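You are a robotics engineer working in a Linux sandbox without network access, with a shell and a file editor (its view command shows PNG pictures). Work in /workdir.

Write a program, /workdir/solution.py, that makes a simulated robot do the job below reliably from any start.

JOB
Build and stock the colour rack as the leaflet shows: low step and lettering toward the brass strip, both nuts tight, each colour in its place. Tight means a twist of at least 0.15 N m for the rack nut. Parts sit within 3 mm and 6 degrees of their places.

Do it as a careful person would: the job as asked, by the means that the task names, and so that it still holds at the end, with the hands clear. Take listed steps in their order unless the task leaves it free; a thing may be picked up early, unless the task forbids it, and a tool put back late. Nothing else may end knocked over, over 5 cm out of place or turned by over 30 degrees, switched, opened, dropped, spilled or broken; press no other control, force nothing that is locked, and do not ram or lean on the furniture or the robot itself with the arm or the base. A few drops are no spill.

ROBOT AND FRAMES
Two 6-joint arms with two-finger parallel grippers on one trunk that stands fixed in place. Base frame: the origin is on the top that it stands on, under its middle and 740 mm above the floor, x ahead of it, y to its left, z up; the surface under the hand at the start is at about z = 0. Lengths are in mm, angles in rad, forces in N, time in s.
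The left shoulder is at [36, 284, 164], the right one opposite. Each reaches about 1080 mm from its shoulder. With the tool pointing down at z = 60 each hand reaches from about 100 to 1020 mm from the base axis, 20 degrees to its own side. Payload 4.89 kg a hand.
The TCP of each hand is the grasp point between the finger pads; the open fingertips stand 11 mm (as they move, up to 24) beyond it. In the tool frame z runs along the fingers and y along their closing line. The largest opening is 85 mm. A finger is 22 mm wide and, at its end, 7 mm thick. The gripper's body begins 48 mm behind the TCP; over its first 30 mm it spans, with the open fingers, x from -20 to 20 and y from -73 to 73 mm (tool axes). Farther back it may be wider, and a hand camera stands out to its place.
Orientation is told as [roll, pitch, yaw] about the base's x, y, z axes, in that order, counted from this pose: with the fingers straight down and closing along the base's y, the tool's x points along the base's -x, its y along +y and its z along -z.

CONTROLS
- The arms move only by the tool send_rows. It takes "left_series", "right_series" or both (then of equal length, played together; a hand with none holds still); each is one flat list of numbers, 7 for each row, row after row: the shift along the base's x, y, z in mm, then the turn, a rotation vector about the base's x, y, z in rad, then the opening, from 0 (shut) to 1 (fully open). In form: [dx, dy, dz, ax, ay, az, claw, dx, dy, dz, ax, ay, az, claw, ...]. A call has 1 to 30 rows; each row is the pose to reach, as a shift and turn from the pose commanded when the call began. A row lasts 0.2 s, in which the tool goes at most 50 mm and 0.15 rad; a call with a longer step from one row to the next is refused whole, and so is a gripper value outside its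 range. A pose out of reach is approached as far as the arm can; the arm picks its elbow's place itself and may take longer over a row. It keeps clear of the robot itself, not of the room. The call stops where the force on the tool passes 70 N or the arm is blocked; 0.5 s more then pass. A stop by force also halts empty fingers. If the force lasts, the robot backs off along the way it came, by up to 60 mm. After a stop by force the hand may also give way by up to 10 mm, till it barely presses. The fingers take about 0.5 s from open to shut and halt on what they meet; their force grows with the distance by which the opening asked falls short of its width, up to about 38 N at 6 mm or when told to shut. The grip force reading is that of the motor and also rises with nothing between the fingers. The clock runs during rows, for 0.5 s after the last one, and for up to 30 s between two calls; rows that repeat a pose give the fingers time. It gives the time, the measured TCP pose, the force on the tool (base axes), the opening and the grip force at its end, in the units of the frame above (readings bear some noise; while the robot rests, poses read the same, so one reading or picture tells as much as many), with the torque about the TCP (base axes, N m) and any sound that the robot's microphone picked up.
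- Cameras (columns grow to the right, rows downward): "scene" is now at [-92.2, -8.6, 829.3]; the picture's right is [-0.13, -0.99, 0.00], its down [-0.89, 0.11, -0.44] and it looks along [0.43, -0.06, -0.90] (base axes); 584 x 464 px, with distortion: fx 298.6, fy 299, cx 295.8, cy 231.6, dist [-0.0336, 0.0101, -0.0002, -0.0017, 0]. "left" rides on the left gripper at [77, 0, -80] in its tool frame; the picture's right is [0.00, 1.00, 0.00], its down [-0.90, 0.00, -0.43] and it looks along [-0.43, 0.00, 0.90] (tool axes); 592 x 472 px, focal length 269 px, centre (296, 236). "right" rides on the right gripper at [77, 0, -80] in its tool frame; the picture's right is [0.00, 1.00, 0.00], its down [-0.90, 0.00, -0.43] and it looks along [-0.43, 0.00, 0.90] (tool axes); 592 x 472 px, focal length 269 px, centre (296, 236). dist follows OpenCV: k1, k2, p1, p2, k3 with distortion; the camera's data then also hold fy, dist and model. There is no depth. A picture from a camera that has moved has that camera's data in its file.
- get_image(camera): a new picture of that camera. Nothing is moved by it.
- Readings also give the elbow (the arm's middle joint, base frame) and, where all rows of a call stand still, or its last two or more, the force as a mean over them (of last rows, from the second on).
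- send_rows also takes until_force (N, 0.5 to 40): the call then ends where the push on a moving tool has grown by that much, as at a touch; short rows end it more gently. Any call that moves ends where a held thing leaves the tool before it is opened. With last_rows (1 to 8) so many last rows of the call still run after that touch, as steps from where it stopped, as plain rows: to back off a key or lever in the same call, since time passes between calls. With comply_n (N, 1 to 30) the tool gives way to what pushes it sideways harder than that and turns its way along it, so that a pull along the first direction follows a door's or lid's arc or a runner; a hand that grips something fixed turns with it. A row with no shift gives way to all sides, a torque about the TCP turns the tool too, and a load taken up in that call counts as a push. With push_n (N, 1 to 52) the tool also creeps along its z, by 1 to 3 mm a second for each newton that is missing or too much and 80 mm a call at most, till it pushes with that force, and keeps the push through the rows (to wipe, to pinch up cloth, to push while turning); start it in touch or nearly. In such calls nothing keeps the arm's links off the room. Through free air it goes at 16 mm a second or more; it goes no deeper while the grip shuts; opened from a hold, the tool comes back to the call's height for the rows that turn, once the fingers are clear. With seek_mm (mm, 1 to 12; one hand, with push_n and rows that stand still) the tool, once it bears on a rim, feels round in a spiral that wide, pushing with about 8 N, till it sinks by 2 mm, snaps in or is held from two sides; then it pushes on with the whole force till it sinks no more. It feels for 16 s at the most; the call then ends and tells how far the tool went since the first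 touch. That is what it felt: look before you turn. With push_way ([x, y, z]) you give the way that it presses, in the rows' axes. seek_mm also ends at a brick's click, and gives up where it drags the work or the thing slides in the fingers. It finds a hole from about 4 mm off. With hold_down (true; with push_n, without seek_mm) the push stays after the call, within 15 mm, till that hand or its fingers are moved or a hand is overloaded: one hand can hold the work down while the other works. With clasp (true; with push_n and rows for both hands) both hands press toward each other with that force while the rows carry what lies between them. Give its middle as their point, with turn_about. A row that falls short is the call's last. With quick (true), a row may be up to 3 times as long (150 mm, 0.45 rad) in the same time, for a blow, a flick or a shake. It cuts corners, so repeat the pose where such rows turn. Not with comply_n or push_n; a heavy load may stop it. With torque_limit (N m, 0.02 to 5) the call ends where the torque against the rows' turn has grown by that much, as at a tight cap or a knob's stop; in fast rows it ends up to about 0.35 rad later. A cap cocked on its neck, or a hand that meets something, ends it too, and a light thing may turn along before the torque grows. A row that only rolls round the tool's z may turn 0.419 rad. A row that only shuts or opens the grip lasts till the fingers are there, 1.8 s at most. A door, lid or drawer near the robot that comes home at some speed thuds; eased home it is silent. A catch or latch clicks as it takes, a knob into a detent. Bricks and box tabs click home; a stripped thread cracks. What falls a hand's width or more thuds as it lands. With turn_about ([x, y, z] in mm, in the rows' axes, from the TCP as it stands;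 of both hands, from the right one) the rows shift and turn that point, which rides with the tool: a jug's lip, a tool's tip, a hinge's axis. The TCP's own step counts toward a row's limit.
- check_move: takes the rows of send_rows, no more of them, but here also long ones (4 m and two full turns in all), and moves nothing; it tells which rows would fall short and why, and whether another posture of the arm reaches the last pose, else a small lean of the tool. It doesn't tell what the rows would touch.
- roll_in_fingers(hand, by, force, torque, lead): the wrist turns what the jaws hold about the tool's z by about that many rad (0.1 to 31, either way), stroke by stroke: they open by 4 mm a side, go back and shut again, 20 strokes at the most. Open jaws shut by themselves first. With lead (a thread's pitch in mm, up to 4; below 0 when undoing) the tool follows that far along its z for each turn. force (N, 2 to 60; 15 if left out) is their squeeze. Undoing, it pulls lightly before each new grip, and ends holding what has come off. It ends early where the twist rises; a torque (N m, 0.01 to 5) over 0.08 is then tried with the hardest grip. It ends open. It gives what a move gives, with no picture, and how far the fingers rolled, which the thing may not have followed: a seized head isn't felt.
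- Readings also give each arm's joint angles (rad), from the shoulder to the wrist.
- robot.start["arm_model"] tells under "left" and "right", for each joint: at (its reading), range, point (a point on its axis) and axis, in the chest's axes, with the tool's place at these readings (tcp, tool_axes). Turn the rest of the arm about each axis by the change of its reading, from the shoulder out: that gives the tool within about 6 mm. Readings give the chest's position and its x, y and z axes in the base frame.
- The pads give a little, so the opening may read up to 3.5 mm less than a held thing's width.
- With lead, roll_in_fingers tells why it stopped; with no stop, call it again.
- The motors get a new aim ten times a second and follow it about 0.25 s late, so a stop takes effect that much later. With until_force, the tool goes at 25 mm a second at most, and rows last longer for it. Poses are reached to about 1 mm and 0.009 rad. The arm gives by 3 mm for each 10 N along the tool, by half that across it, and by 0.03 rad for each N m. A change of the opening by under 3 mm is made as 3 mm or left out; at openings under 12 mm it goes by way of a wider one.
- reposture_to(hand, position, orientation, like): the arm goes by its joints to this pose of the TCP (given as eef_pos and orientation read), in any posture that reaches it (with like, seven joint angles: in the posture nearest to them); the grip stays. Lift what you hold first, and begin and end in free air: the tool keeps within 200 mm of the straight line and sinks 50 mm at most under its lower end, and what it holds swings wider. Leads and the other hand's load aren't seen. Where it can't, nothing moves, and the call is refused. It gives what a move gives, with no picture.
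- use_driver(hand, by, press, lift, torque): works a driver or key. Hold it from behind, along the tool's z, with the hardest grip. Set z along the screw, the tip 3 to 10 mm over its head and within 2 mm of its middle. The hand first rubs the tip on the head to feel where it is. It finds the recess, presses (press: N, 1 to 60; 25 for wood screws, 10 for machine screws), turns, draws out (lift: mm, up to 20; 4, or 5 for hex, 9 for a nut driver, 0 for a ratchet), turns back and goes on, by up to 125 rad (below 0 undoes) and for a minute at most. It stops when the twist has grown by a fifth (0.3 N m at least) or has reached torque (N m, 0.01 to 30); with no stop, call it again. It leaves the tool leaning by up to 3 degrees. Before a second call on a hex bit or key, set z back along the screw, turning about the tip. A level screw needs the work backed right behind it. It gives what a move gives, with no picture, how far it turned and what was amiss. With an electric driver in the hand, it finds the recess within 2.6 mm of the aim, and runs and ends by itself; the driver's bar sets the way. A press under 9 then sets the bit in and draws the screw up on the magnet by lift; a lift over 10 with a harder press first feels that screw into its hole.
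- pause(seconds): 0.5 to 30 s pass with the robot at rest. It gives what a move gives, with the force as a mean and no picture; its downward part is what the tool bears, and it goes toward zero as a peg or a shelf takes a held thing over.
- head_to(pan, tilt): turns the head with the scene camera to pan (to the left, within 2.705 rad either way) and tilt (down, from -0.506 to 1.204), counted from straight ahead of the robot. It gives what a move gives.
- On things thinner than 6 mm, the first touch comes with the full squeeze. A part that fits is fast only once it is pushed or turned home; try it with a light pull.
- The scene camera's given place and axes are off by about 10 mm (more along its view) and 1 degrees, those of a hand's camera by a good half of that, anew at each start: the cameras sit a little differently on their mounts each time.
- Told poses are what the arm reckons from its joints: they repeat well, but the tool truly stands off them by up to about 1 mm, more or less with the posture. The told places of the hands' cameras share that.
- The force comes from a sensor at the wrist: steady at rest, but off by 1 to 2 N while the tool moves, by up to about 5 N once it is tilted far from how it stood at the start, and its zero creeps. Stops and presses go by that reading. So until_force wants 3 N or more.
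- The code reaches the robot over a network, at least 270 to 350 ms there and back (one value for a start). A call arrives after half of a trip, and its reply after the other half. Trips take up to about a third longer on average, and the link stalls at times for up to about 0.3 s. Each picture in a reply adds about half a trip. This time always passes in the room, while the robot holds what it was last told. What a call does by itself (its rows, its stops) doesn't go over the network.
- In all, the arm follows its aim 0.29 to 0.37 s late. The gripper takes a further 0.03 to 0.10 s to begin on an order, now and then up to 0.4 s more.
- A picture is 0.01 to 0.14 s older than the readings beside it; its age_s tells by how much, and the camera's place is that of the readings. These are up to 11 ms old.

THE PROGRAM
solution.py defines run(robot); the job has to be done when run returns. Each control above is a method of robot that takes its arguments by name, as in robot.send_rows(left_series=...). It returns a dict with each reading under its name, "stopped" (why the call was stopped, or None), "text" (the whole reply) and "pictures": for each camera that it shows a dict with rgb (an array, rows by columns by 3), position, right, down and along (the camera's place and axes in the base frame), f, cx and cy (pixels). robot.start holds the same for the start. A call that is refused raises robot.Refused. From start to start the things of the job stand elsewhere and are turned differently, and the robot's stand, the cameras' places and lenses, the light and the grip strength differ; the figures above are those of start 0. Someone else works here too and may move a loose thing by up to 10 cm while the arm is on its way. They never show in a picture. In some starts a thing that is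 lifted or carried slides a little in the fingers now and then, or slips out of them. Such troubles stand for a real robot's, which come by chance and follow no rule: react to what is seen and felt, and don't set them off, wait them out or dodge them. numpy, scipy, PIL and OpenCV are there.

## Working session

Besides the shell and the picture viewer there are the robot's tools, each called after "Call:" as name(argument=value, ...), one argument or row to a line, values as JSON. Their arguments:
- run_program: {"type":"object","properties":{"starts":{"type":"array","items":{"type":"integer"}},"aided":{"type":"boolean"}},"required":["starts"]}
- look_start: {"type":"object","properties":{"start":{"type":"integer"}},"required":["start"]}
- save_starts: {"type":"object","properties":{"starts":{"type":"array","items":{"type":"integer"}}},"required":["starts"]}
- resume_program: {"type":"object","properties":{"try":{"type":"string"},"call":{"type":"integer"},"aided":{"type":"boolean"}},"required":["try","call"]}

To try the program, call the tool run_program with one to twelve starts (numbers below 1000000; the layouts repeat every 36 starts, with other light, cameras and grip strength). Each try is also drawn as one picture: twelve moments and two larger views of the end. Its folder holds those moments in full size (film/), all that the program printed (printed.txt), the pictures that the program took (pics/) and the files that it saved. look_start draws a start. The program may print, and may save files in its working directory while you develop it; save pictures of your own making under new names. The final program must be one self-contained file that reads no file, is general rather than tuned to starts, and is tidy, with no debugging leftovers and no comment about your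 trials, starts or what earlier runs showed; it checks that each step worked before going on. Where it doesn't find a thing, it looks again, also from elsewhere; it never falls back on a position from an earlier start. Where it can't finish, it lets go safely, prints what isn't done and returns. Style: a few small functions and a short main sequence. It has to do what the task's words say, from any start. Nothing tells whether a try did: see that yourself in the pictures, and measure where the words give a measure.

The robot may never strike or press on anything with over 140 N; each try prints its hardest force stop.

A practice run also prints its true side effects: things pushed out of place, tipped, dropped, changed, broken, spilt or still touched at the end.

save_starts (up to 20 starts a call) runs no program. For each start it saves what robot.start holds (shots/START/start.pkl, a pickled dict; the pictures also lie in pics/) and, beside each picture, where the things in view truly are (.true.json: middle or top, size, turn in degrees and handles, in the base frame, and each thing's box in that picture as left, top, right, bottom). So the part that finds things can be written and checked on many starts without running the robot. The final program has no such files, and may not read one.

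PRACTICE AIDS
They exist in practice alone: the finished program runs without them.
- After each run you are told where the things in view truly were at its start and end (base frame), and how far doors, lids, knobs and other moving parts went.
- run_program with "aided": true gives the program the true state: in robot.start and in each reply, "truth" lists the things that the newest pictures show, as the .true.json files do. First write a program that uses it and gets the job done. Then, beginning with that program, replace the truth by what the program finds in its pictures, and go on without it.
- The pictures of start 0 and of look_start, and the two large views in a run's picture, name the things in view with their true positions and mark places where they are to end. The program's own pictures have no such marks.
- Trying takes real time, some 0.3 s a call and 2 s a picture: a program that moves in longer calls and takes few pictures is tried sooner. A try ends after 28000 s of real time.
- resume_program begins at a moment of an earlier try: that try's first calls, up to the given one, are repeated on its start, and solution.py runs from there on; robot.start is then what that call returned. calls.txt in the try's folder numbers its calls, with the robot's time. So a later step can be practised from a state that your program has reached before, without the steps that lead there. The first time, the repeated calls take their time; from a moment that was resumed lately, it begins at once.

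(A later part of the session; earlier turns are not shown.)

```bash
cd /workdir && cat src/40_world.py src/50_arm.py
```

```text
# ---------------------------------------------------------------- what stands where

TABLE, TABLE_SPAN = frame(300, -150), (350, 690)


@dataclass(eq=False)
class Part:
    kind: Kind
    place: np.ndarray = None    # its pose in the finished rack
    supports: Sequence = ()     # the parts that it then rests on
    pose: np.ndarray = None     # where it was last seen
    installed: bool = False


class World:
    """The parts, in the leaflet's order, and the fixed things round them."""

    def __init__(self):
        self.plinth = Part(PLINTH, np.eye(4), installed=True)
        self.sides = [Part(SIDE, frame(4, y, 2), [self.plinth]) for y in (SIDE_Y, -SIDE_Y)]
        self.shelves = [Part(SHELF, frame(x, 0, z, yaw=np.pi / 2), self.sides) for x, z in STEPS]
        self.nuts = [Part(NUT, frame(STEPS[2][0], side.place[1, 3], 105), [side]) for side in self.sides]
        self.board = Part(BOARD, frame(74.6, 0, 75, yaw=-np.pi / 2), self.sides)
        self.stock = []
        self.fixed = skin(MAST, 10.)

    @property
    def parts(self):
        return self.sides + self.shelves + self.nuts + [self.board] + self.stock

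    @property
    def known(self):
        return [part for part in [self.plinth] + self.parts if part.pose is not None]

    @property
    def rack(self):
        return [part for part in self.known if part.installed]

    def obstacles(self, but=None):
        return np.vstack([self.fixed] + [apply(part.pose, part.kind.points) for part in self.known if part is not but])

    def target(self, part):
        """The pose in which a part sits on its supports as they now stand."""
        nominal = self.plinth.pose @ part.place
        contacts = np.array([part.place[:3, 3]] * len(part.supports))
        if len(contacts) == 2:
            contacts[:, 1] = SIDE_Y, -SIDE_Y
        shifts = np.array([apply(inv(self.plinth.pose) @ support.pose @ inv(support.place), point) - point
                           for support, point in zip(part.supports, contacts)])
        turn = (shifts[-1, 0] - shifts[0, 0]) / (2 * SIDE_Y)
        return frame(*self.plinth.pose[:3, :2] @ shifts.mean(0)[:2]) @ nominal @ frame(yaw=turn)

    def shape(self, parts, about):
        """The edges of several parts in one frame, without those that other parts hide."""
        poses = {part: inv(about) @ part.pose for part in self.known if gap(part.pose, about) < 350}

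        def edges(eye):
            groups = []
            for part in parts:
                own = moved_edges(part.kind.shape(apply(inv(poses[part]), eye)), poses[part])
                points = np.vstack([group[1] for group in own])
                hidden = np.zeros(len(points), bool)
                for other, pose in poses.items():
                    for box in other.kind.boxes if other is not part else ():
                        hidden |= hidden_by(box, apply(inv(pose), eye), apply(inv(pose), points))
                shown = np.split(~hidden, np.cumsum([len(group[1]) for group in own]))
                groups += [(group[0], *(values[keep] for values in group[1:]))
                           for group, keep in zip(own, shown) if keep.any()]
            return groups
        return edges

    def fit(self, views, parts, slack, about=None, reaches=(6, 3, 2)):
        """Move parts as one until their edges match the pictures. Gives the share of edges that then agree."""
        about = parts[0].pose if about is None else about
        shape = self.shape(parts, about)
        fitted = refine(views, shape, about, slack, reaches)
        for part in parts:
            part.pose = fitted @ inv(about) @ part.pose
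        return agreement(views, shape, fitted)

    def fit_rack(self, views):
        """Fit the rack as it stands so far. Gives the share of its edges that agree."""
        before, rack = self.plinth.pose, self.rack
        agree = self.fit(views, [part for part in rack if not part.kind.round], (3, 3, 1, 0, 0, .02), level(before))
        for part in rack:
            if part.kind.round:
                part.pose = self.plinth.pose @ inv(before) @ part.pose
        return agree

    def fit_loose(self, views, part, reaches=(6, 3, 2)):
        """Fit a part that stands on the table or in its stand."""
        slack = (5, 5, 0, .03 * (part.kind is BOARD), 0, .1 * (not part.kind.round))
        return self.fit(views, [part], slack, reaches=reaches)

    def find(self, views, part, around=TABLE, span=TABLE_SPAN, least=.05):
        """Search pictures for a loose part, anywhere but where the others are. Gives whether it was found."""
        kind, last, found = part.kind, part.pose, []
        others = [other for other in self.known if other is not part and other.kind is not PLINTH]
        for pose, score in Map(views, frame(*around[:2, 3], kind.rest), span, 4.).search(kind.probes, kind.turns, 8):
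            middle = apply(pose, [(0, 0, kind.top / 2)])
            near = sorted((view for view in views if view.shows(middle)), key=lambda view: view.distance(middle))
            if near and score > .1 and all(clearance(o.kind.boxes, o.pose, middle) > 9 for o in others):
                part.pose = pose
                found.append((score * self.fit_loose(near[:4], part, (5, 2)), part.pose))
        score, pose = max(found, key=lambda item: item[0], default=(0, None))
        part.pose = pose if score > least else last
        return score > least

    def read_leaflet(self, views):
        """Find the leaflet behind the plinth and read from its plan which colour goes where."""
        probes = [('ink', DISCS.reshape(-1, 3), DISCS.reshape(-1, 3) + (0, way * 9.55, 0)) for way in (-1, 1)]
        (leaflet, _), = Map(views, self.plinth.pose @ frame(160), (70, 150), 2.).search(probes, np.arange(-.3, .31, .1))
        leaflet = refine(views, plan_edges, leaflet, (3, 3, 0, 0, 0, .1), (4, 2))
        if agreement(views, plan_edges, leaflet) < .85:
            return False
        self.fixed = np.vstack([self.fixed, apply(leaflet, skin(BACKDROP, 14.))])
        for shelf, kinds, discs in reversed(list(zip(self.shelves, ROWS, DISCS))):
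            spots = apply(leaflet, discs[:, None] + apply(LEAN, ring(4.2, 0, 12)))
            rgb = np.nanmedian(np.hstack([sample(view.rgb, view.project(spots)) for view in views]), 1)
            fits = np.array([likeness(rgb[None], colour)[0] for colour in kinds])
            for kind, column in zip(kinds.values(), linear_sum_assignment(-fits)[1]):
                self.stock.append(Part(kind, shelf.place @ frame(POCKETS[column], 0, 5, yaw=-np.pi / 2), [shelf]))
        return True


# ---------------------------------------------------------------- moving

WRIST_HEIGHT, WRIST_OFFSET = 242., 134.
FOOT = np.vstack([ring(76, z) for z in range(0, 240, 15)])
SHOULDER = skin([((-62, 62), (0, 205), (100, 230))], 15.)


class Arm:
    """One arm with its hand and camera. `pose` is where the hand is, `aim` where it was last told to be."""

    def __init__(self, robot, name):
        self.robot, self.name, self.side = robot, name, 1 if name == 'left' else -1
        self.base = np.add(robot.start['arm_model'][name]['point'][0], robot.start['chest position'])[:2]
        self.mount_error, self.frame_error, self.bias = np.eye(4), np.eye(4), np.zeros(3)
        self.reply, self.claw = robot.start, 1.
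        self.aim = self.pose
        self.load = self.grip = None

    @property
    def pose(self):
        position = self.reply[self.name + '_eef_pos'] + self.bias
        return self.frame_error @ frame(*position, *self.reply[self.name + '_orientation'])

    @property
    def opening(self):
        return self.reply[self.name + '_opening']

    @property
    def parking(self):
        return self.from_polar(self.side * 2.5, 380, 560, 0, 0, self.side * 2.)

    def shift_frame(self, shift):
        self.frame_error, self.aim = shift @ self.frame_error, shift @ self.aim

    def look(self):
        view = View(self.robot.get_image(camera=self.name)['pictures'][self.name], self)
        offset = view.hand[:3, 3] - self.pose[:3, 3]
        self.bias += inv(self.frame_error)[:3, :3] @ offset
        self.aim = frame(*offset) @ self.aim
        return view

    def series(self, poses):
        rows, turn = [], np.zeros(3)
        for pose in poses:
            short = Rotation.from_matrix(pose[:3, :3] @ self.aim[:3, :3].T).as_rotvec()
            turn = min((short, short - 2 * np.pi * unit(short)), key=lambda way: np.linalg.norm(way - turn))
            rows += [*(pose[:3, 3] - self.aim[:3, 3]), *turn, self.claw]
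        return {self.name + '_series': [float(value) for value in rows]}

    def can(self, *legs):
        """Whether the arm gets through these lists of poses without meeting the robot."""
        poses = [pose for leg in legs for pose in leg[::-(len(leg) * len(legs) // 28 + 1)][::-1]]
        try:
            return 'every row is in reach' in self.robot.check_move(**self.series(poses))['text']
        except self.robot.Refused:
            return False

    def send(self, poses, **options):
        """Run through closely spaced poses. Gives the reason if the robot stopped early."""
        for first in range(0, len(poses), 30):
            part = poses[first:first + 30]
            self.reply = self.robot.send_rows(**self.series(part), **options)
            error = coords(inv(part[-1]) @ self.pose)
            on_course = abs(error[:3]).max() < 1.5 and abs(error[3:]).max() < .015 and not self.reply['stopped']
            self.aim = part[-1] @ frame(*error / 2) if on_course else self.pose
            if self.reply['stopped']:
                return self.reply['stopped']

    def follow(self, poses, **options):
        """Run through poses in free air."""
        stopped = self.send(poses + poses[-1:], **options)
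        if stopped or np.linalg.norm(self.pose[:3, 3] - poses[-1][:3, 3]) > 5:
            raise Trouble(f'the {self.name} hand did not arrive: {stopped or "out of reach"}')

    def go(self, goal, stride=42., **options):
        self.follow(line(self.aim, goal, stride), **options)

    def set_opening(self, width):
        self.claw = float(np.clip(width / 85, 0, 1))
        self.send([self.aim])

    def polar(self, pose):
        """The wrist's bearing, distance and height from the arm's foot, then the hand's roll, pitch and yaw, the
        yaw counted so that it lies within the last joint's range."""
        x, y, z = apply(pose, (0, 0, WRIST_HEIGHT)) - np.r_[self.base, 0]
        bearing, distance, (roll, pitch, yaw) = np.arctan2(y, x), np.hypot(x, y), coords(pose)[3:]
        facing = self.facing(bearing, distance)
        return np.array([bearing, distance, z, roll, pitch, facing + wrap(yaw - facing)])

    def facing(self, bearing, distance):
        """The way that the shoulder turns the arm."""
        return bearing + self.side * np.arcsin(min(1, WRIST_OFFSET / distance))

    def from_polar(self, bearing, distance, z, roll, pitch, yaw):
        x, y = self.base + distance * np.array([np.cos(bearing), np.sin(bearing)])
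        return frame(x, y, z, roll, pitch, yaw) @ frame(z=-WRIST_HEIGHT)

    def shoulder(self, pose):
        """Points on the shoulder while the hand is at a pose."""
        return apply(frame(*self.base, yaw=self.facing(*self.polar(pose)[:2])), SHOULDER * (1, -self.side, 1))

    def strain(self, pose):
        """How awkward a pose is for the arm, from 0 (easy) on; over 1 it is out of reach."""
        bearing, distance, *_, yaw = self.polar(pose)
        return max(0, (330 - distance) / 125, (distance - 720) / 180, abs(yaw - self.facing(bearing, distance)) - 2)

    def arc(self, start, goal, stride=42.):
        """Poses from one to another, nearly straight but keeping away from the arm's own foot."""
        a, b = self.polar(start), self.polar(goal)
        ends = [end[1] * np.exp(1j * end[0]) for end in (a, b)]
        for count in range(int(max(abs(b[YAW] - a[YAW]) / .14, gap(start, goal) / stride)) + 1, 300):
            steps = np.linspace(a, b, count + 1)
            steps[:, 1] = np.maximum(abs(np.linspace(*ends, count + 1)), min(a[1], b[1], 380))
            poses = [self.from_polar(*step) for step in steps]
            if all(np.linalg.norm(q[:3, 3] - p[:3, 3]) <= stride and np.trace(p[:3, :3].T @ q[:3, :3]) > 2.982
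                   for p, q in zip(poses, poses[1:])):
                return poses[1:]

    def detours(self, start, goal):
        """Ways between two poses: the direct one first, then some that turn the hand farther from the foot."""
        yield self.arc(start, goal)
        a, b = self.polar(start), self.polar(goal)
        for distance in (450, 560):
            stops = [start] + [self.from_polar(end[0], distance, *end[2:]) for end in (a, b) if end[1] < distance]
            if len(stops) > 1:
                yield [pose for p, q in zip(stops, stops[1:] + [goal]) for pose in self.arc(p, q)]


def sight(target, yaw, tilt, distance):
    """The hand's pose from which its camera sees a point in the free part of its picture, along a ray that
    heads toward yaw and is tilted from the vertical."""
    ray = frame(*target, pitch=-tilt, yaw=yaw)
    return ray @ frame(z=distance, pitch=.16) @ frame(*-MOUNT[:3, 3])
```

```bash
cd /workdir && cat src/60_job.py
```

```text
# ---------------------------------------------------------------- the job

SURVEY = [((170, -320), -2.2, .45), ((150, 100), -1.57, .15), ((500, 330), 0, .3), ((320, 540), 0, 0)]
CALIBRATION = [(0, 1.3, .25, 320), (50, 0, .1, 260), (0, 0, .65, 260), (-50, 0, .1, 260), (0, -1.3, .25, 320)]
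SPREAD, TWIST, THREAD = 11., .22, .8


class Lost(Trouble):
    """A part is not where it was last seen."""


class Job:
    def __init__(self, robot):
        self.robot, self.world = robot, World()
        self.arms = [Arm(robot, name) for name in ('right', 'left')]

    # -- getting about

    def other(self, arm):
        return self.arms[arm is self.arms[0]]

    def room(self, arm, poses, opening, part=None, grip=None):
        """The least room round a hand at these poses, and round the part if it is carried."""
        points, other = self.world.obstacles(but=part), self.other(arm)
        robot = np.vstack([FOOT + (*arm.base, 0), FOOT + (*other.base, 0), other.shoulder(other.aim)])
        least = min(clearance(hand_boxes(opening), pose, points) for pose in poses)
        if grip is None:
            return least
        return min(least, *(clearance(part.kind.boxes, pose @ grip, np.vstack([points, robot, arm.shoulder(pose)]))
                            for pose in poses))

    def route(self, arm, goal, lowest=0.):
        """The lowest way to a pose that keeps clear of everything, or None."""
        start, tries = arm.aim, 0
        for height in np.arange(max(start[2, 3], goal[2, 3], lowest), 460, 30):
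            a, b = (raised(pose, height - pose[2, 3]) for pose in (start, goal))
            for way in arm.detours(a, b):
                needed = min(18, self.room(arm, [a, b], arm.opening, arm.load, arm.grip) - 1)
                if needed > 3 and self.room(arm, way, arm.opening, arm.load, arm.grip) >= needed:
                    legs = line(start, a), way, line(b, goal)
                    if arm.can(*legs):
                        return sum(legs, [])
                    tries += 1
            if tries > 5:
                break

    def travel(self, arm, goal, lowest=0.):
        poses = self.route(arm, goal, lowest)
        if poses is None:
            raise Trouble(f'the {arm.name} hand has no free way')
        arm.follow(poses)

    def park(self, arm):
        if gap(arm.aim, arm.parking) > 20:
            self.travel(arm, arm.parking)

    def look_from(self, arm, poses, lowest=0.):
        """Views from those of the poses that the arm can get to."""
        for pose in poses:
            way = self.room(arm, [pose], arm.opening, arm.load, arm.grip) > 15 and self.route(arm, pose, lowest)
            if way:
                arm.follow(way)
                yield arm.look()

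    # -- finding things

    def overlook(self, arm):
        poses = [sight((x, y * arm.side, 0), yaw * arm.side, tilt, 430) for (x, y), yaw, tilt in SURVEY]
        return [view.hide_hand() for view in self.look_from(arm, poses, 300)]

    def find_plinth(self, arm):
        for view in self.look_from(arm, [sight((400, y, 0), 0, .2, 430) for y in (-80, -330, 170)], 300):
            pose = spot_plinth(view, frame(400, view.camera[1, 3]), (280, 400), .5)
            if agreement([view], plinth_edges, pose) > .6:
                return level(pose)
        raise Trouble('the plinth was not found')

    def calibrate(self, arm):
        """Fit the arm's camera, and the arm itself, to the plinth. Gives the views taken."""
        plinth = self.world.plinth
        for _ in range(2):
            seen = self.find_plinth(arm)
            poses = [sight(apply(seen, (0, y * arm.side, 18)), heading(seen) + yaw * arm.side, tilt, distance)
                     for y, yaw, tilt, distance in CALIBRATION]
            views = list(self.look_from(arm, poses[:1], 300)) + list(self.look_from(arm, poses[1:]))
            seen = calibrate(arm, views, seen)
            if len(views) > 2 and agreement(views, plinth_edges, seen) > .6:
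                if plinth.pose is not None and gap(plinth.pose, seen) < 6:
                    arm.shift_frame(level(plinth.pose) @ inv(level(seen)))
                plinth.pose = arm.frame_error @ seen
                return [view.hide_hand() for view in views]
        raise Trouble(f'the {arm.name} camera could not be calibrated')

    def read_leaflet(self, arm):
        rack, views = self.world.plinth.pose, []
        poses = [sight(apply(rack, (150, y, 40)), heading(rack), .75, 280) for y in (-10, 60, -90, 140)]
        for view in self.look_from(arm, poses):
            views.append(view.hide_hand())
            if len(views) > 1 and self.world.read_leaflet(views):
                return views
        raise Trouble('the leaflet could not be read')

    def survey(self):
        views = []
        for arm in self.arms:
            self.park(self.other(arm))
            views += self.calibrate(arm)
            if not self.world.stock:
                views += self.read_leaflet(arm)
            views += self.overlook(arm)
        for part in sorted(self.world.parts, key=lambda part: part.kind is NUT):
            self.world.find(views, part)

    def look_for(self, part, arm):
        """Find a part again: round its last place first, then all over the table."""
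        views = []
        self.park(self.other(arm))
        if part.pose is not None:
            spot = (*part.pose[:2, 3], 20)
            ahead = np.arctan2(*(spot[:2] - arm.base)[::-1])
            for view in self.look_from(arm, [sight(spot, ahead + turn, .4, 330) for turn in (0, 1.1, -1.1)]):
                views.append(view.hide_hand())
                if len(views) > 1 and self.world.find(views, part, part.pose, (190, 190), .12):
                    return
        for arm in (arm, self.other(arm)):
            self.park(self.other(arm))
            views += self.overlook(arm)
            if self.world.find(views, part):
                return
        part.pose = None
        raise Trouble('it was not found')

    # -- taking a part

    def grips(self, part):
        """Poses of the hand in a part's frame, each with a cost."""
        kind = part.kind
        leans = (0,) if kind in (SIDE, BOARD, NUT) else (0, .25, -.25, .45, -.45, .65)
        for yaw, lean in product(np.arange(0, 6.28, np.pi / (8 if kind.round else 1)), leans):
            height = kind.grip[1] + 11 * np.sin(abs(lean)) + 6 * np.cos(lean)
            yield (frame(kind.grip[0], 0, height, pitch=-lean, yaw=yaw) @ frame(z=tip_depth(kind.width) - 6),
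                   6 * abs(lean) + (kind is SIDE and yaw > 1))

    def spin(self, arm, part, hold):
        """The cheapest turn about its own axis with which a part so held goes into the rack, and its cost."""
        kind, target, options = part.kind, self.world.target(part), [(np.inf, None)]
        turns = (0, .8, -.8, 1.6, -1.6, np.pi) if kind.round else (0, np.pi) if kind is SHELF else (heading(hold),)
        for turn in turns:
            goal = target @ frame(yaw=turn - heading(hold)) @ hold
            cost = arm.strain(goal) + kind.round * abs(turn)
            if arm.strain(goal) < 1 and cost < min(options)[0] and self.room(
                    arm, [goal, raised(goal, 25)], kind.width + 9, part) > 2.5:
                options.append((cost, turn - heading(hold)))
        return min(options)

    def options(self, arm, part, loose):
        """The ways in which an arm could take a loose part for a place in the rack: cost, hold and turn."""
        kind, spins = part.kind, {}
        for hold, cost in self.grips(part):
            grasp = loose.pose @ hold
            if arm.strain(grasp) < 1:
                key = round(coords(hold)[PITCH], 2), kind.round or heading(hold)
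                if key not in spins:
                    spins[key] = [*self.spin(arm, part, hold), heading(hold)]
                extra, turn, yaw = spins[key]
                room = turn is not None and self.room(arm, [grasp, raised(grasp, 30)], kind.width + SPREAD, loose)
                if room > 1.5:
                    cost += (extra + arm.strain(grasp) + .4 * (gap(arm.aim, arm.parking) < 20) + 3 / room
                             + .15 * abs(wrap(heading(grasp) - heading(self.world.plinth.pose))))
                    yield cost, hold, turn + yaw - heading(hold)

    def plan(self, part):
        """Choose among like parts, choose the arm, its hold and the part's turn in the rack, and bring the hand
        over the part."""
        alike = [loose for loose in self.world.known if loose.kind is part.kind and not loose.installed]
        options = [(*option, arm, loose) for loose in alike for arm in self.arms
                   for option in self.options(arm, part, loose)]
        for _, hold, turn, arm, loose in sorted(options, key=lambda option: option[0]):
            grasp, goal = loose.pose @ hold, self.world.target(part) @ frame(yaw=turn) @ hold
            over = raised(grasp, self.over(part) + 70)
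            self.park(self.other(arm))
            if arm.can(arm.arc(arm.aim, over), [raised(grasp, -4), over], arm.arc(over, raised(goal, 120)), [goal]):
                way = self.route(arm, over)
                if way:
                    part.pose, loose.pose = loose.pose, part.pose
                    arm.claw = (part.kind.width + SPREAD) / 85
                    arm.follow(way)
                    return arm, hold, turn
        raise Trouble('it is out of reach')

    @staticmethod
    def over(part):
        """How far above its grip the fingertips clear a part."""
        return part.kind.top - part.kind.grip[1] + 10

    def pick(self, arm, part, hold):
        """Home in on a part, grip it and lift it."""
        kind = part.kind
        for height, slack in (self.over(part), 8), (0, 4), (None, 2.5):
            view, expected = arm.look().hide_hand(), part.pose
            if self.world.fit_loose([view], part, (9, 4, 2)) < .4 or gap(part.pose, expected) > slack:
                part.pose = expected
                arm.go(raised(part.pose @ hold, self.over(part) + 20), 15.)
                raise Lost('it is not where it was seen')
            if height is not None:
                arm.go(raised(part.pose @ hold, height or self.over(part) - 6))
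            if height == 0:
                arm.go(part.pose @ hold, 5., until_force=6)
        arm.set_opening(kind.width - 9)
        if abs(arm.opening - kind.width + 1.5) > 3.5:
            raise Trouble(f'the fingers closed to {arm.opening:.0f} mm')
        arm.load, arm.grip = part, inv(hold)
        arm.go(raised(arm.aim, 28), 8.)

    # -- putting it in

    def witness(self, arm):
        """A view of a held plate's face from the other hand."""
        other = self.other(arm)
        middle = apply(arm.aim @ arm.grip, (0, 0, 45))
        ahead = np.arctan2(*(middle[:2] - other.base)[::-1])
        yaws = [heading(arm.aim) + side + turn for side in (-np.pi / 2, np.pi / 2) for turn in (0, -.4, .4)]
        poses = [sight(middle, yaw, tilt, distance) for tilt, distance in ((.9, 290), (.7, 330))
                 for yaw in sorted(yaws, key=lambda yaw: abs(wrap(yaw - ahead)) + 2 * abs(np.cos(yaw - heading(arm.aim))))]
        for view in self.look_from(other, [pose for pose in poses if other.strain(pose) < 1]):
            self.park(other)
            return view.hide_hand().hide_hand(arm)

    def view_rack(self, arm):
        """Look at the whole rack from its front and note how it stands. Gives the view."""
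        self.park(self.other(arm))
        rack = self.world.plinth.pose
        poses = [sight(apply(rack, (10, 0, 60)), heading(rack), tilt, distance)
                 for tilt, distance in ((.45, 290), (.3, 320), (.15, 350))]
        for view in self.look_from(arm, poses):
            if arm.load:
                arm.load.pose = view.hand @ arm.grip
            if self.world.fit_rack([view.hide_hand()]) > .5:
                return [view]
        raise Trouble('the rack is not where it was seen')

    def measure(self, arm, part):
        """See how the part sits in the fingers and where the rack stands."""
        world, kind = self.world, part.kind
        part.pose = arm.aim @ arm.grip
        second = kind in (SIDE, BOARD) and self.witness(arm)
        view = arm.look().hide_hand()
        part.pose = view.hand @ arm.grip
        if kind is not SHELF and world.fit_rack([view]) < .3:
            raise Trouble('the rack is not where it was seen')
        if part in world.stock:
            world.fit([view], part.supports, (.5, .5, .3, 0, 0, .004), reaches=(2, 2))
        if second:
            rack = world.plinth.pose
            shift = refine([second], world.shape(world.rack, rack), rack, (2, 2, .3, 0, 0, .002), (4, 2)) @ inv(rack)
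            part.pose = shift @ part.pose
            held = world.fit([second], [part], (5, .3, 5, 0, .06, 0), shift @ view.hand, (12, 6, 3, 2))
            part.pose = inv(shift) @ part.pose
            part.pose = part.pose @ frame(y=-(inv(view.hand @ arm.grip) @ part.pose)[1, 3])
        else:
            slack = (3, .3, .4, 0, .02, 0) if kind.round else (3, .3, 2, 0, .03, .004)
            held = world.fit([view], [part], slack, view.hand, (12, 6, 3, 2))
        if held < .3:
            raise Trouble('it is not seen in the fingers')
        arm.grip = inv(view.hand) @ part.pose

    def align(self, arm, part, turn, height):
        """Hold the part square over its place. Gives the hand's pose with the part seated."""
        target = self.world.target(part) @ frame(yaw=turn)
        goal = target @ inv(arm.grip)
        for _ in range(4):
            error = abs(coords(inv(goal) @ arm.pose)[3:]).max()
            if error < (.02 if part.kind.round else .0035):
                break
            if error < .015:
                arm.go(raised(goal, height) @ frame(yaw=.025))
            arm.go(raised(goal, height))
        hand = arm.pose
        shift = target[:3, 3] - (hand @ arm.grip)[:3, 3] + hand[:3, 3] - arm.aim[:3, 3]
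        return frame(*shift) @ arm.aim

    def lower(self, arm, part, goal):
        """Let the part down until it bears on something. Gives how far it then is above its place."""
        near = raised(goal, part.kind.entry + 3.5)
        arm.go(near)
        arm.send(line(near, raised(goal, -2.5), 1.6), until_force=4)
        return arm.pose[2, 3] - goal[2, 3]

    def insert(self, arm, part, turn):
        kind = part.kind
        height = kind.entry + (14 if kind.round else 30)
        aside = frame(y=-22 * np.sign(part.place[1, 3]) * (kind is SIDE))
        for attempt in range(3):
            if kind is SHELF:
                self.view_rack(arm)
            self.travel(arm, raised(self.world.target(part) @ aside @ frame(yaw=turn) @ inv(arm.grip), height))
            self.measure(arm, part)
            goal = self.align(arm, part, turn, height)
            short = self.lower(arm, part, goal)
            if kind is NUT:
                return self.tighten(arm, goal)
            if short > 2.5 and attempt:
                arm.send([arm.aim] * 3, push_n=10, seek_mm=4, push_way=[0, 0, -1])
                short = arm.pose[2, 3] - goal[2, 3]
            if short <= 2.5:
                arm.send([raised(arm.aim, -2)] * 2)
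                return
            arm.go(raised(arm.aim, height - short), 10.)
        raise Trouble('it does not go in')

    def tighten(self, arm, goal):
        for _ in range(5):
            arm.reply = self.robot.roll_in_fingers(hand=arm.name, by=25, force=20, torque=TWIST, lead=THREAD)
            arm.aim, arm.load, arm.grip = arm.pose, None, None
            if arm.reply['stopped']:
                return
            if arm.pose[2, 3] < goal[2, 3] - 1:
                arm.go(raised(arm.aim, goal[2, 3] + 1 - arm.pose[2, 3]))

    def release(self, arm, part):
        """Open the fingers and draw them up."""
        arm.load = arm.grip = None
        arm.set_opening(part.kind.width + 9)
        arm.go(raised(arm.aim, self.over(part) + 10), 15.)

    def inspect(self, arm, part):
        """Check by sight that a part sits in its place, and note how the rack stands now."""
        world, kind = self.world, part.kind
        part.pose = world.target(part)
        if kind.round:
            views = [arm.look().hide_hand()]
            world.fit_rack(views)
        else:
            arm.claw = 1.
            views = self.view_rack(arm)
        part.pose = world.target(part)
        agree = world.fit(views, [part], kind.play, reaches=(4, 2))
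        middle = (0, 0, kind.top / 2)
        if agree < .35 or np.linalg.norm(apply(part.pose, middle) - apply(world.target(part), middle)) > 3:
            raise Trouble('it does not sit in its place')
        part.installed = True
        for built in () if kind.round else world.rack[1:]:
            if not built.kind.round:
                built.pose = world.plinth.pose @ level(inv(world.plinth.pose) @ built.pose, built.place[2, 3])
                world.fit(views, [built], (1, 1, 0, 0, 0, .01), reaches=(2, 2))

    def install(self, part):
        arm, trouble = max(self.arms, key=lambda arm: gap(arm.aim, arm.parking)), None
        for _ in range(4):
            try:
                if part.pose is None or trouble:
                    self.look_for(part, arm)
                arm, hold, turn = self.plan(part)
                self.pick(arm, part, hold)
                self.insert(arm, part, turn)
                self.release(arm, part)
                return self.inspect(arm, part)
            except Lost as error:
                trouble = error
        raise trouble


def run(robot):
    job = Job(robot)
    try:
        job.survey()
        for part in job.world.parts:
            job.install(part)
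    except Trouble as trouble:
        print('Not done:', trouble)
```

```bash
cd /workdir && cat dev/trace.py dev/build.sh dev/fake.py dev/off.py dev/sub.py dev/mont.py; ls runs
```

```text
# ======== dev tracing (not part of the solution)
import functools, pickle, sys, os, time as _time
np.set_printoptions(precision=2, suppress=True, linewidth=200)
_S = {'n': 0, 'clock': 0}
def _log(*a): print('[%d %.0fs]' % (_S['n'], _S['clock']), *a, flush=True)
class _Robot:
    def __init__(s, r): s._r = r; s.start = r.start; s.Refused = r.Refused
    def __getattr__(s, name):
        def call(**k):
            _S['n'] += 1
            rep = getattr(s._r, name)(**k); _S['clock'] = rep.get('clock', _S['clock'])
            if rep.get('truth') and name == 'get_image': _S.setdefault('truth', {}).update({(t['name'], i): (_S['n'], t['centre'], t['yaw'], t['tilt']) for t in rep['truth'] for i in [[u for u in rep['truth'] if u['name'] == t['name']].index(t)]}); pickle.dump(rep['truth'], open('truth%04d.pkl' % _S['n'], 'wb'))
            opts = {a: b for a, b in k.items() if 'series' not in a}
            if name == 'check_move':
                if 'every row is in reach' not in rep['text']: _log('   no:', rep['text'][:110].replace('\n', ' '))
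            elif name != 'get_image':
                t = rep['text']; extra = [x for x in rep if x not in s.start and x not in ('stopped', 'text', 'pictures') and not x.startswith(('left_', 'right_')) and 'joints allow' not in x and 'stopped in' not in x]
                h = k.get('hand') or ('left' if 'left_series' in k else 'right')
                if rep['stopped'] or 'seek_mm' in k or name != 'send_rows' or extra:
                    _log('  ', name, opts, 'z %.1f' % rep[h + '_eef_pos'][2], 'F', rep[h + '_wrist_force'], 'open', rep[h + '_opening'], (rep['stopped'] or '')[:90 if 'until_force' in k else 400], {x: rep[x] for x in extra},
                         ' | '.join(l for l in t.split('\n') if not l.startswith(('left_', 'right_', 'clock', 'chest', 'head')) and 'joints allow' not in l)[:500] if name != 'send_rows' or 'seek_mm' in k else '')
            return rep
        return call
def _wrap(cls, name, before=None, after=None):
    f = getattr(cls, name)
    @functools.wraps(f)
    def g(self, *a, **k):
        m = before(self, *a, **k) if before else None
        try: r = f(self, *a, **k)
        except Trouble as t:
            if not hasattr(t, 'told'): t.told = 1; _log('!!', name, t)
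            raise
        if after: after(self, m, r, *a, **k)
        return r
    setattr(cls, name, g)
def _fit_after(w, before, r, views, parts, slack, about=None, reaches=None):
    caller = sys._getframe(2).f_code.co_name
    if caller == 'fit_loose' and sys._getframe(3).f_code.co_name == 'find': return
    d = coords(inv(before) @ parts[0].pose)
    _log('   fit', caller, parts[0].kind.name, views[0].arm.name, 'agree %.2f' % r, d[:3], (d[3:] * 1000).round())
    ref = parts[0].pose; im = _draw(views[0], w.shape(parts, ref), ref)
    cv2.imwrite('f%04d_%s_%s.jpg' % (_S['n'], caller, parts[0].kind.name.split()[-1]), im, [1, 88])
def _draw(view, shape, pose):
    im = np.clip(view.rgb * 150, 0, 255).astype(np.uint8)[:, :, ::-1].copy()
    im = cv2.resize(im, None, fx=2, fy=2, interpolation=cv2.INTER_CUBIC)
    m = match(view, shape, pose, 2); px = view.project(apply(pose, m[0])); e = misfit(view, m, pose)
    for p, ok, er in zip(px, m[3], e):
        cv2.circle(im, tuple(np.round(((p + .5) * 2 - .5) * 16).astype(int)), 22, (0, 255, 0) if ok and abs(er) < 1 else (0, 0, 255), -1, cv2.LINE_AA, 4)
    return im[::-1, ::-1]
_wrap(World, 'fit', lambda w, views, parts, *a, **k: parts[0].pose, _fit_after)
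_wrap(World, 'find', None, lambda w, m, r, views, part, *a: (not r or a) and _log('find', part.kind.name, r, part.pose is not None and coords(part.pose)))
_wrap(Job, 'survey', None, lambda j, m, r: _log('survey', *['%s(%d,%d)' % (p.kind.name.split()[0], *p.pose[:2, 3]) for p in j.world.known]))
def _save(j, part):
    w = j.world; i = w.parts.index(part); _log('==== part', i, part.kind.name)
    st = {'fixed': w.fixed, 'poses': [(p.kind.name, p.place, p.pose, p.installed) for p in [w.plinth] + w.parts], 'n': _S['n'],
          'arms': [{k: getattr(a, k) for k in ('mount_error', 'frame_error', 'bias', 'claw', 'aim')} for a in j.arms]}
    pickle.dump(st, open('state%02d.pkl' % i, 'wb'))
_wrap(Job, 'install', _save)
_wrap(Job, 'plan', None, lambda j, m, r, part: _log(' plan', r[0].name, 'hand', coords(part.pose @ r[1]), 'turn %.2f' % r[2]))
_wrap(Job, 'pick', None, lambda j, m, r, arm, *a: _log(' picked, opening', arm.opening, 'F', arm.reply[arm.name + '_wrist_force']))
_wrap(Job, 'lower', None, lambda j, m, r, arm, *a: _log(' lower: short %.1f' % r, 'F', arm.reply[arm.name + '_wrist_force']))
_wrap(Job, 'inspect', None, lambda j, m, r, arm, part: _log(' seated', coords(inv(j.world.plinth.pose @ part.place) @ part.pose) * [1, 1, 1, 100, 100, 100]))
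def _sent(arm, m, r, poses, **k):
    e = arm.pose[:3, 3] - poses[-1][:3, 3]
    if not r and np.linalg.norm(e) > 2 and not k: _log('   off course', arm.name, e, 'F', arm.reply[arm.name + '_wrist_force'], 'bias', arm.bias)
_wrap(Arm, 'send', None, _sent)
_wrap(Arm, 'look', lambda a: a.bias.copy(), lambda a, m, r: np.linalg.norm(a.bias - m) > 1 and _log('   bias jump', a.name, a.bias - m))
for _n in ('insert', 'look_for', 'measure', 'travel'): _wrap(Job, _n)
_real_print = print
_OUT = open('log.txt', 'w')
def _log(*a): _real_print('[%d %.0fs]' % (_S['n'], _S['clock']), *a, file=_OUT, flush=True)
_run = run
RESUME = LAST = None
def run(robot):
    robot = _Robot(robot)
    if RESUME:
        st = pickle.loads(RESUME); _S['n'] = st['n']
        def survey(j):
            w = j.world; w.fixed = st['fixed']; kinds = {k.name: (k, s) for r, s in zip(ROWS, w.shelves) for k in r.values()}
            w.stock = [Part(kinds[n][0], pl, [kinds[n][1]]) for n, pl, _, _ in st['poses'][9:]]
            for p, (n, pl, pose, inst) in zip([w.plinth] + w.parts, st['poses']): p.pose, p.installed = pose, inst
            for a, d in zip(j.arms, st['arms']): a.__dict__.update(d)
        Job.survey = survey
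    inst = Job.install
    def install(j, part):
        if part.installed: return
        if LAST is not None and j.world.parts.index(part) > LAST: raise Trouble('dev stop')
        return inst(j, part)
    Job.install = install
    _run(robot)
#!/bin/bash
# dev/build.sh [LAST part index] [state pkl]   -> traced solution.py ; dev/build.sh final -> clean
cd /workdir
if [ "$1" = final ]; then cat src/*.py > solution.py; exit; fi
cat src/*.py dev/trace.py > solution.py
[ -n "$1" ] && [ "$1" != - ] && echo "LAST = $1" >> solution.py
[ -n "$2" ] && python3 -c "
import pickle,zlib,base64,numpy as np
st=pickle.load(open('$2','rb')); st['fixed']=st['fixed'].astype(np.float16).astype(np.float32); import sys; print('resume at call',st['n'],file=sys.stderr)
print('import zlib,base64; RESUME = zlib.decompress(base64.b64decode(%r))'%base64.b64encode(zlib.compress(pickle.dumps(st))))" >> solution.py
python3 -m py_compile solution.py
exec(open('/workdir/dev/off.py').read())
class FakeRobot:
    class Refused(Exception): pass
    def __init__(s): s.start=pickle.load(open('/workdir/shots/3/start.pkl','rb'))
    def check_move(s,**k): return {'text':'every row is in reach'}
def load_state(path):
    st=pickle.load(open(path,'rb')); j=Job(FakeRobot()); w=j.world; w.fixed=st['fixed']
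    kinds={k.name:(k,s) for r,s in zip(ROWS,w.shelves) for k in r.values()}
    w.stock=[Part(kinds[n][0],pl,[kinds[n][1]]) for n,pl,_,_ in st['poses'][9:]]
    for p,(n,pl,pose,inst) in zip([w.plinth]+w.parts,st['poses']): p.pose,p.installed=pose,inst
    for a,d in zip(j.arms,st['arms']): a.__dict__.update(d)
    return j
import json
def pic(j,path,opening=85.):
    d=json.load(open(path.replace('.png','.json'))); d['rgb']=cv2.imread(path)[:,:,::-1]
    arm=j.arms['left' in os.path.basename(path)]; v=View(d,arm); v.opening=opening; v.path=os.path.basename(path); return v
def survey_views(j,run):
    n=pickle.load(open(run+'/state00.pkl','rb'))['n']
    k=sum('get_image' in l and int(l.split()[0])<=n for l in open(run+'/calls.txt'))
    P=sorted((p for p in glob.glob(run+'/pics/*.png') if '/000_' not in p),key=lambda p:int(os.path.basename(p).split('_')[0]))[:k]
    return [pic(j,p).hide_hand() for p in P]
import sys,glob,pickle,time,os
sys.path.insert(0,'/workdir/dev')
for _f in sorted(glob.glob('/workdir/src/*.py')): exec(compile(open(_f).read(),_f,'exec'))
from mont import mont
np.set_printoptions(precision=3,suppress=True,linewidth=160)
class FakeArm:
    def __init__(s,name='left'): s.name=name; s.opening=85; s.frame_error=np.eye(4); s.mount_error=np.eye(4); s.load=None
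def LV(path,arm): return View(pickle.load(open(path,'rb')),arm)
def draw(view,items=(),scale=2,reach=2,crop=None):
    im=np.clip(view.rgb*140,0,255).astype(np.uint8)[:,:,::-1].copy()
    im[view.hidden>0]=im[view.hidden>0]//2+np.uint8([60,0,0])
    im=cv2.resize(im,None,fx=scale,fy=scale,interpolation=cv2.INTER_CUBIC); allp=[]
    for shape,pose in items:
        m=match(view,shape,pose,reach); px=view.project(apply(pose,m[0])); e=misfit(view,m,pose); allp.append(px)
        for p,ok,er in zip(px,m[3],e):
            cv2.circle(im,tuple(np.round(((p+.5)*scale-.5)*16).astype(int)),20,(0,255,0) if ok and abs(er)<1 else (0,0,255),-1,cv2.LINE_AA,4)
    if crop is not None and allp and len(np.vstack(allp)):
        a=np.vstack(allp); lo=np.maximum(a.min(0)-crop,0)*scale; hi=(a.max(0)+crop)*scale
        im=im[int(lo[1]):int(hi[1]),int(lo[0]):int(hi[0])]
    return im[::-1,::-1].copy()
def ogrid(view,pose,a0,a1,b0,b1,res=.125,step=10,plane='xz',off=0):
    g=np.stack(np.meshgrid(np.arange(a0,a1,res),np.arange(b1,b0,-res)),-1)
    pts=np.insert(g,{'xz':1,'xy':2,'yz':0}[plane],off,axis=2)
    uv=np.float32(view.project(apply(pose,pts.reshape(-1,3))).reshape(g.shape))
    im=cv2.remap(np.clip(view.rgb*150,0,255).astype(np.uint8),uv[...,0],uv[...,1],cv2.INTER_CUBIC)[:,:,::-1].copy()
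    for a in np.arange(np.ceil(a0/step)*step,a1,step):
        u=int(round((a-a0)/res)); cv2.putText(im,'%d'%a,(u-10,12),0,0.38,(0,255,255))
        for b in np.arange(np.ceil(b0/step)*step,b1,step):
            v=int(round((b1-b)/res)); cv2.drawMarker(im,(u,v),(0,255,0),0,5); cv2.putText(im,'%d'%b,(0,v+4),0,0.38,(0,255,255))
    return im
def survey(path):
    S=pickle.load(open(path,'rb')); arms={n:FakeArm(n) for n in('right','left')}
    V={k:View(p,arms[k.split('_')[0]]) for k,p in S.items() if '_' in k}
    cp=path.replace('survey.pkl','cal2.pkl')
    if not os.path.exists(cp):
        P=spot_plinth(V['right_E'],frame(400,-100),(280,450),.5); C={}
        for n in arms:
            W=[v for k,v in V.items() if k.startswith(n+'_c')]
            Q=calibrate(arms[n],W,P); C[n]=(arms[n].mount_error,Q,[round(agreement([w],plinth_edges,Q),2) for w in W])
        pickle.dump(C,open(cp,'wb'))
    C=pickle.load(open(cp,'rb'))
    for n in arms: arms[n].mount_error=C[n][0]; arms[n].C=C[n]
    arms['left'].frame_error=C['right'][1]@inv(C['left'][1])
    for v in V.values(): v.hide_hand()
    T={}
    for k,t in S.get('truth',{}).items():
        for th in t: T.setdefault(th['name'],{})[tuple(th['centre'])]=th
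    return V,C['right'][1],{k:list(v.values()) for k,v in T.items()}
SURVEYS=sorted(glob.glob('/workdir/runs/010_start*/survey.pkl'))
def sub(f,a,b,n=1):
    f='/workdir/'+f; s=open(f).read(); assert a in s,(f,a); open(f,'w').write(s.replace(a,b) if n==0 else s.replace(a,b,n))
import sys,pickle,cv2,numpy as np,glob,os
def load(f):
    if f.endswith('.pkl'): return pickle.load(open(f,'rb'))['rgb'][:,:,::-1].copy()
    return cv2.imread(f)
def mont(fs,out,scale=1.5,cols=2,rot=False,crop=None):
    ims=[]
    for f in fs:
        im=load(f) if isinstance(f,str) else f
        if crop: im=im[crop[1]:crop[3],crop[0]:crop[2]]
        if rot: im=im[::-1,::-1]
        im=cv2.resize(im,None,fx=scale,fy=scale,interpolation=cv2.INTER_CUBIC)
        if isinstance(f,str): cv2.putText(im,os.path.basename(f),(5,18),0,0.55,(0,255,255),2)
        ims.append(im)
    H=max(i.shape[0] for i in ims);W=max(i.shape[1] for i in ims)
    ims=[cv2.copyMakeBorder(i,0,H-i.shape[0],0,W-i.shape[1],0) for i in ims]
    while len(ims)%cols: ims.append(np.zeros_like(ims[0]))
    cv2.imwrite(out,np.vstack([np.hstack(ims[i:i+cols]) for i in range(0,len(ims),cols)]))
if __name__=='__main__':
    import argparse
    a=argparse.ArgumentParser(); a.add_argument('fs',nargs='+'); a.add_argument('-o',default='/workdir/tmp/m.png'); a.add_argument('-s',type=float,default=1.5); a.add_argument('-c',type=int,default=2); a.add_argument('-r',action='store_true'); a.add_argument('--crop',type=int,nargs=4)
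    a=a.parse_args(); mont(a.fs,a.o,a.s,a.c,a.r,a.crop)
002_start1
004_start0
005_start0
006_start0
007_start0
008_start0
009_start2
009_start8
010_start1
010_start3
010_start4
010_start5
010_start6
010_start8
011_start3
012_start3
013_start1
013_start4
014_start4
015_start4
016_start4
017_start0
017_start1
017_start2
017_start5
017_start6
017_start7
018_start2
019_start7
```

```bash
cd /workdir && ls runs/019_start7 | head -80 && tail -60 runs/019_start7/log.txt
```

```text
calls.txt
f0341_fit_loose_board.jpg
f0343_fit_loose_board.jpg
f0346_fit_loose_board.jpg
f0358_fit_rack_plinth.jpg
f0358_measure_board.jpg
f0375_fit_rack_plinth.jpg
f0375_measure_board.jpg
f0395_fit_rack_plinth.jpg
f0395_measure_board.jpg
f0403_fit_rack_plinth.jpg
f0403_inspect_board.jpg
f0403_inspect_shelf.jpg
f0403_inspect_side.jpg
film
film.png
log.txt
pics
printed.txt
solution.py
state07.pkl
truth0341.pkl
truth0343.pkl
truth0346.pkl
truth0354.pkl
truth0358.pkl
truth0371.pkl
truth0375.pkl
truth0391.pkl
truth0395.pkl
truth0403.pkl
[332 0s] ==== part 7 back board
[340 887s]  plan right hand [ 595.66 -349.66  123.62   -0.02    0.      1.23] turn 0.00
[341 887s]    fit fit_loose back board right agree 0.97 [-0.67 -2.47 -0.  ] [-5.  0.  1.]
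[343 889s]    fit fit_loose back board right agree 0.91 [-1.95 -0.03 -0.  ] [ 0. -0. -0.]
[346 893s]    fit fit_loose back board right agree 0.81 [-0.   -0.04 -0.  ] [-0.  0.  0.]
[348 897s]  picked, opening 4.0 F [-0.7, -0.3, -1.5]
[353 915s]    off course left [-2.98  0.92  0.08] F [-0.2, -0.2, -0.6] bias [-0.75 -0.49 -0.22]
[358 929s]    fit fit_rack plinth right agree 0.91 [-0.72  0.39 -0.62] [0. 0. 4.]
[358 929s]    fit measure back board left agree 0.98 [0.67 0.33 1.92] [ 0. -0. -0.]
[364 940s]    send_rows {'until_force': 4} z 194.2 F [0.5, 0.0, -1.7] open 4.0 stopped in row 15 (right hand): the force on the tool changed by as much as was asked; the {} 
[364 940s]  lower: short 2.9 F [0.5, 0.0, -1.7]
[370 957s]    off course left [-2.33  1.15  0.19] F [0.2, -0.5, -0.5] bias [-0.58 -0.69  0.33]
[375 971s]    fit fit_rack plinth right agree 0.94 [ 0.25 -0.28  0.21] [ 0.  0. -0.]
[375 971s]    fit measure back board left agree 0.97 [ 0.16  0.33 -0.03] [ 0.  0. -0.]
[383 984s]    send_rows {'until_force': 4} z 204.8 F [0.3, -0.1, -1.6] open 4.0 stopped in row 8 (right hand): the force on the tool changed by as much as was asked; the  {} 
[383 984s]  lower: short 13.7 F [0.3, -0.1, -1.6]
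[384 999s]    send_rows {'push_n': 10, 'seek_mm': 4, 'push_way': [0, 0, -1]} z 193.8 F [-0.2, 1.2, 0.5] open 4.0 stopped in row 3 (right hand): it sank and bears again, or is held from two sides; the commanded pose is now the measured one {'the right tool went since the first touch': [0.5, -0.8, 0.4]} the right tool went since the first touch: [0.5, -0.8, 0.4] | stopped in row 3 (right hand): it sank and bears again, or is held from two sides; the commanded pose is now the measured one
[390 1016s]    off course left [-2.68  0.75  0.26] F [-0.2, 0.0, -0.3] bias [-0.88 -0.55  0.02]
[394 1030s]    off course left [0.57 1.99 0.07] F [1.1, 0.3, 0.7] bias [-1.1  -0.75  0.07]
[395 1030s]    fit fit_rack plinth right agree 0.93 [ 0.02  0.14 -0.  ] [ 0.  0. -0.]
[395 1030s]    fit measure back board left agree 1.00 [-0.14  0.48 -0.17] [-0. -0.  0.]
[397 1036s]    send_rows {'until_force': 4} z 193.5 F [-0.2, 0.0, 0.7] open 4.0 stopped in row 15 (right hand): the force on the tool changed by as much as was asked; the {} 
[397 1036s]  lower: short 2.3 F [-0.2, 0.0, 0.7]
[403 1045s]    fit fit_rack plinth right agree 0.90 [ 0.27 -0.19  0.64] [0. 0. 0.]
[403 1045s]    fit inspect back board right agree 0.90 [ 1.1  -0.    1.34] [-11.  -1.   1.]
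[403 1045s]    fit inspect side right agree 0.81 [ 0.07 -0.08  0.  ] [0. 0. 1.]
[403 1045s]    fit inspect side right agree 0.88 [ 0.62 -0.58  0.  ] [ 0.  0. -1.]
[403 1045s]    fit inspect shelf right agree 0.94 [ 0.27 -0.02  0.  ] [0. 0. 1.]
[403 1045s]    fit inspect shelf right agree 0.88 [-0.01  0.06  0.  ] [0. 0. 2.]
[403 1045s]    fit inspect shelf right agree 0.95 [-0.81  0.43  0.  ] [0. 0. 3.]
[403 1045s]    fit inspect back board right agree 0.52 [-0.11  1.49 -0.  ] [0. 0. 1.]
[403 1045s]  seated [ 1.39  1.86 -0.    0.    0.    0.35]
```

View /workdir/start0/pics/000_scene.png

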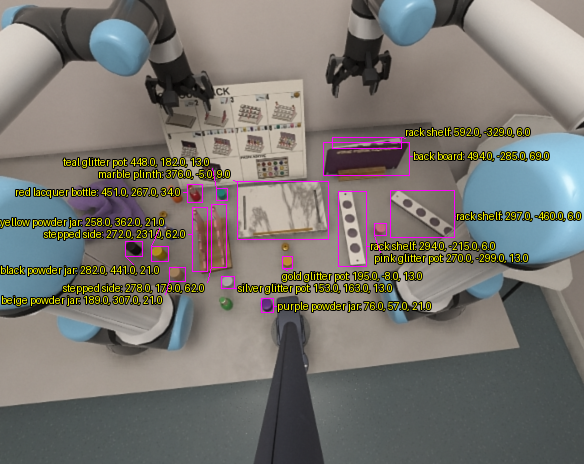

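View /workdir/runs/019_start7/f0403_inspect_board.jpg

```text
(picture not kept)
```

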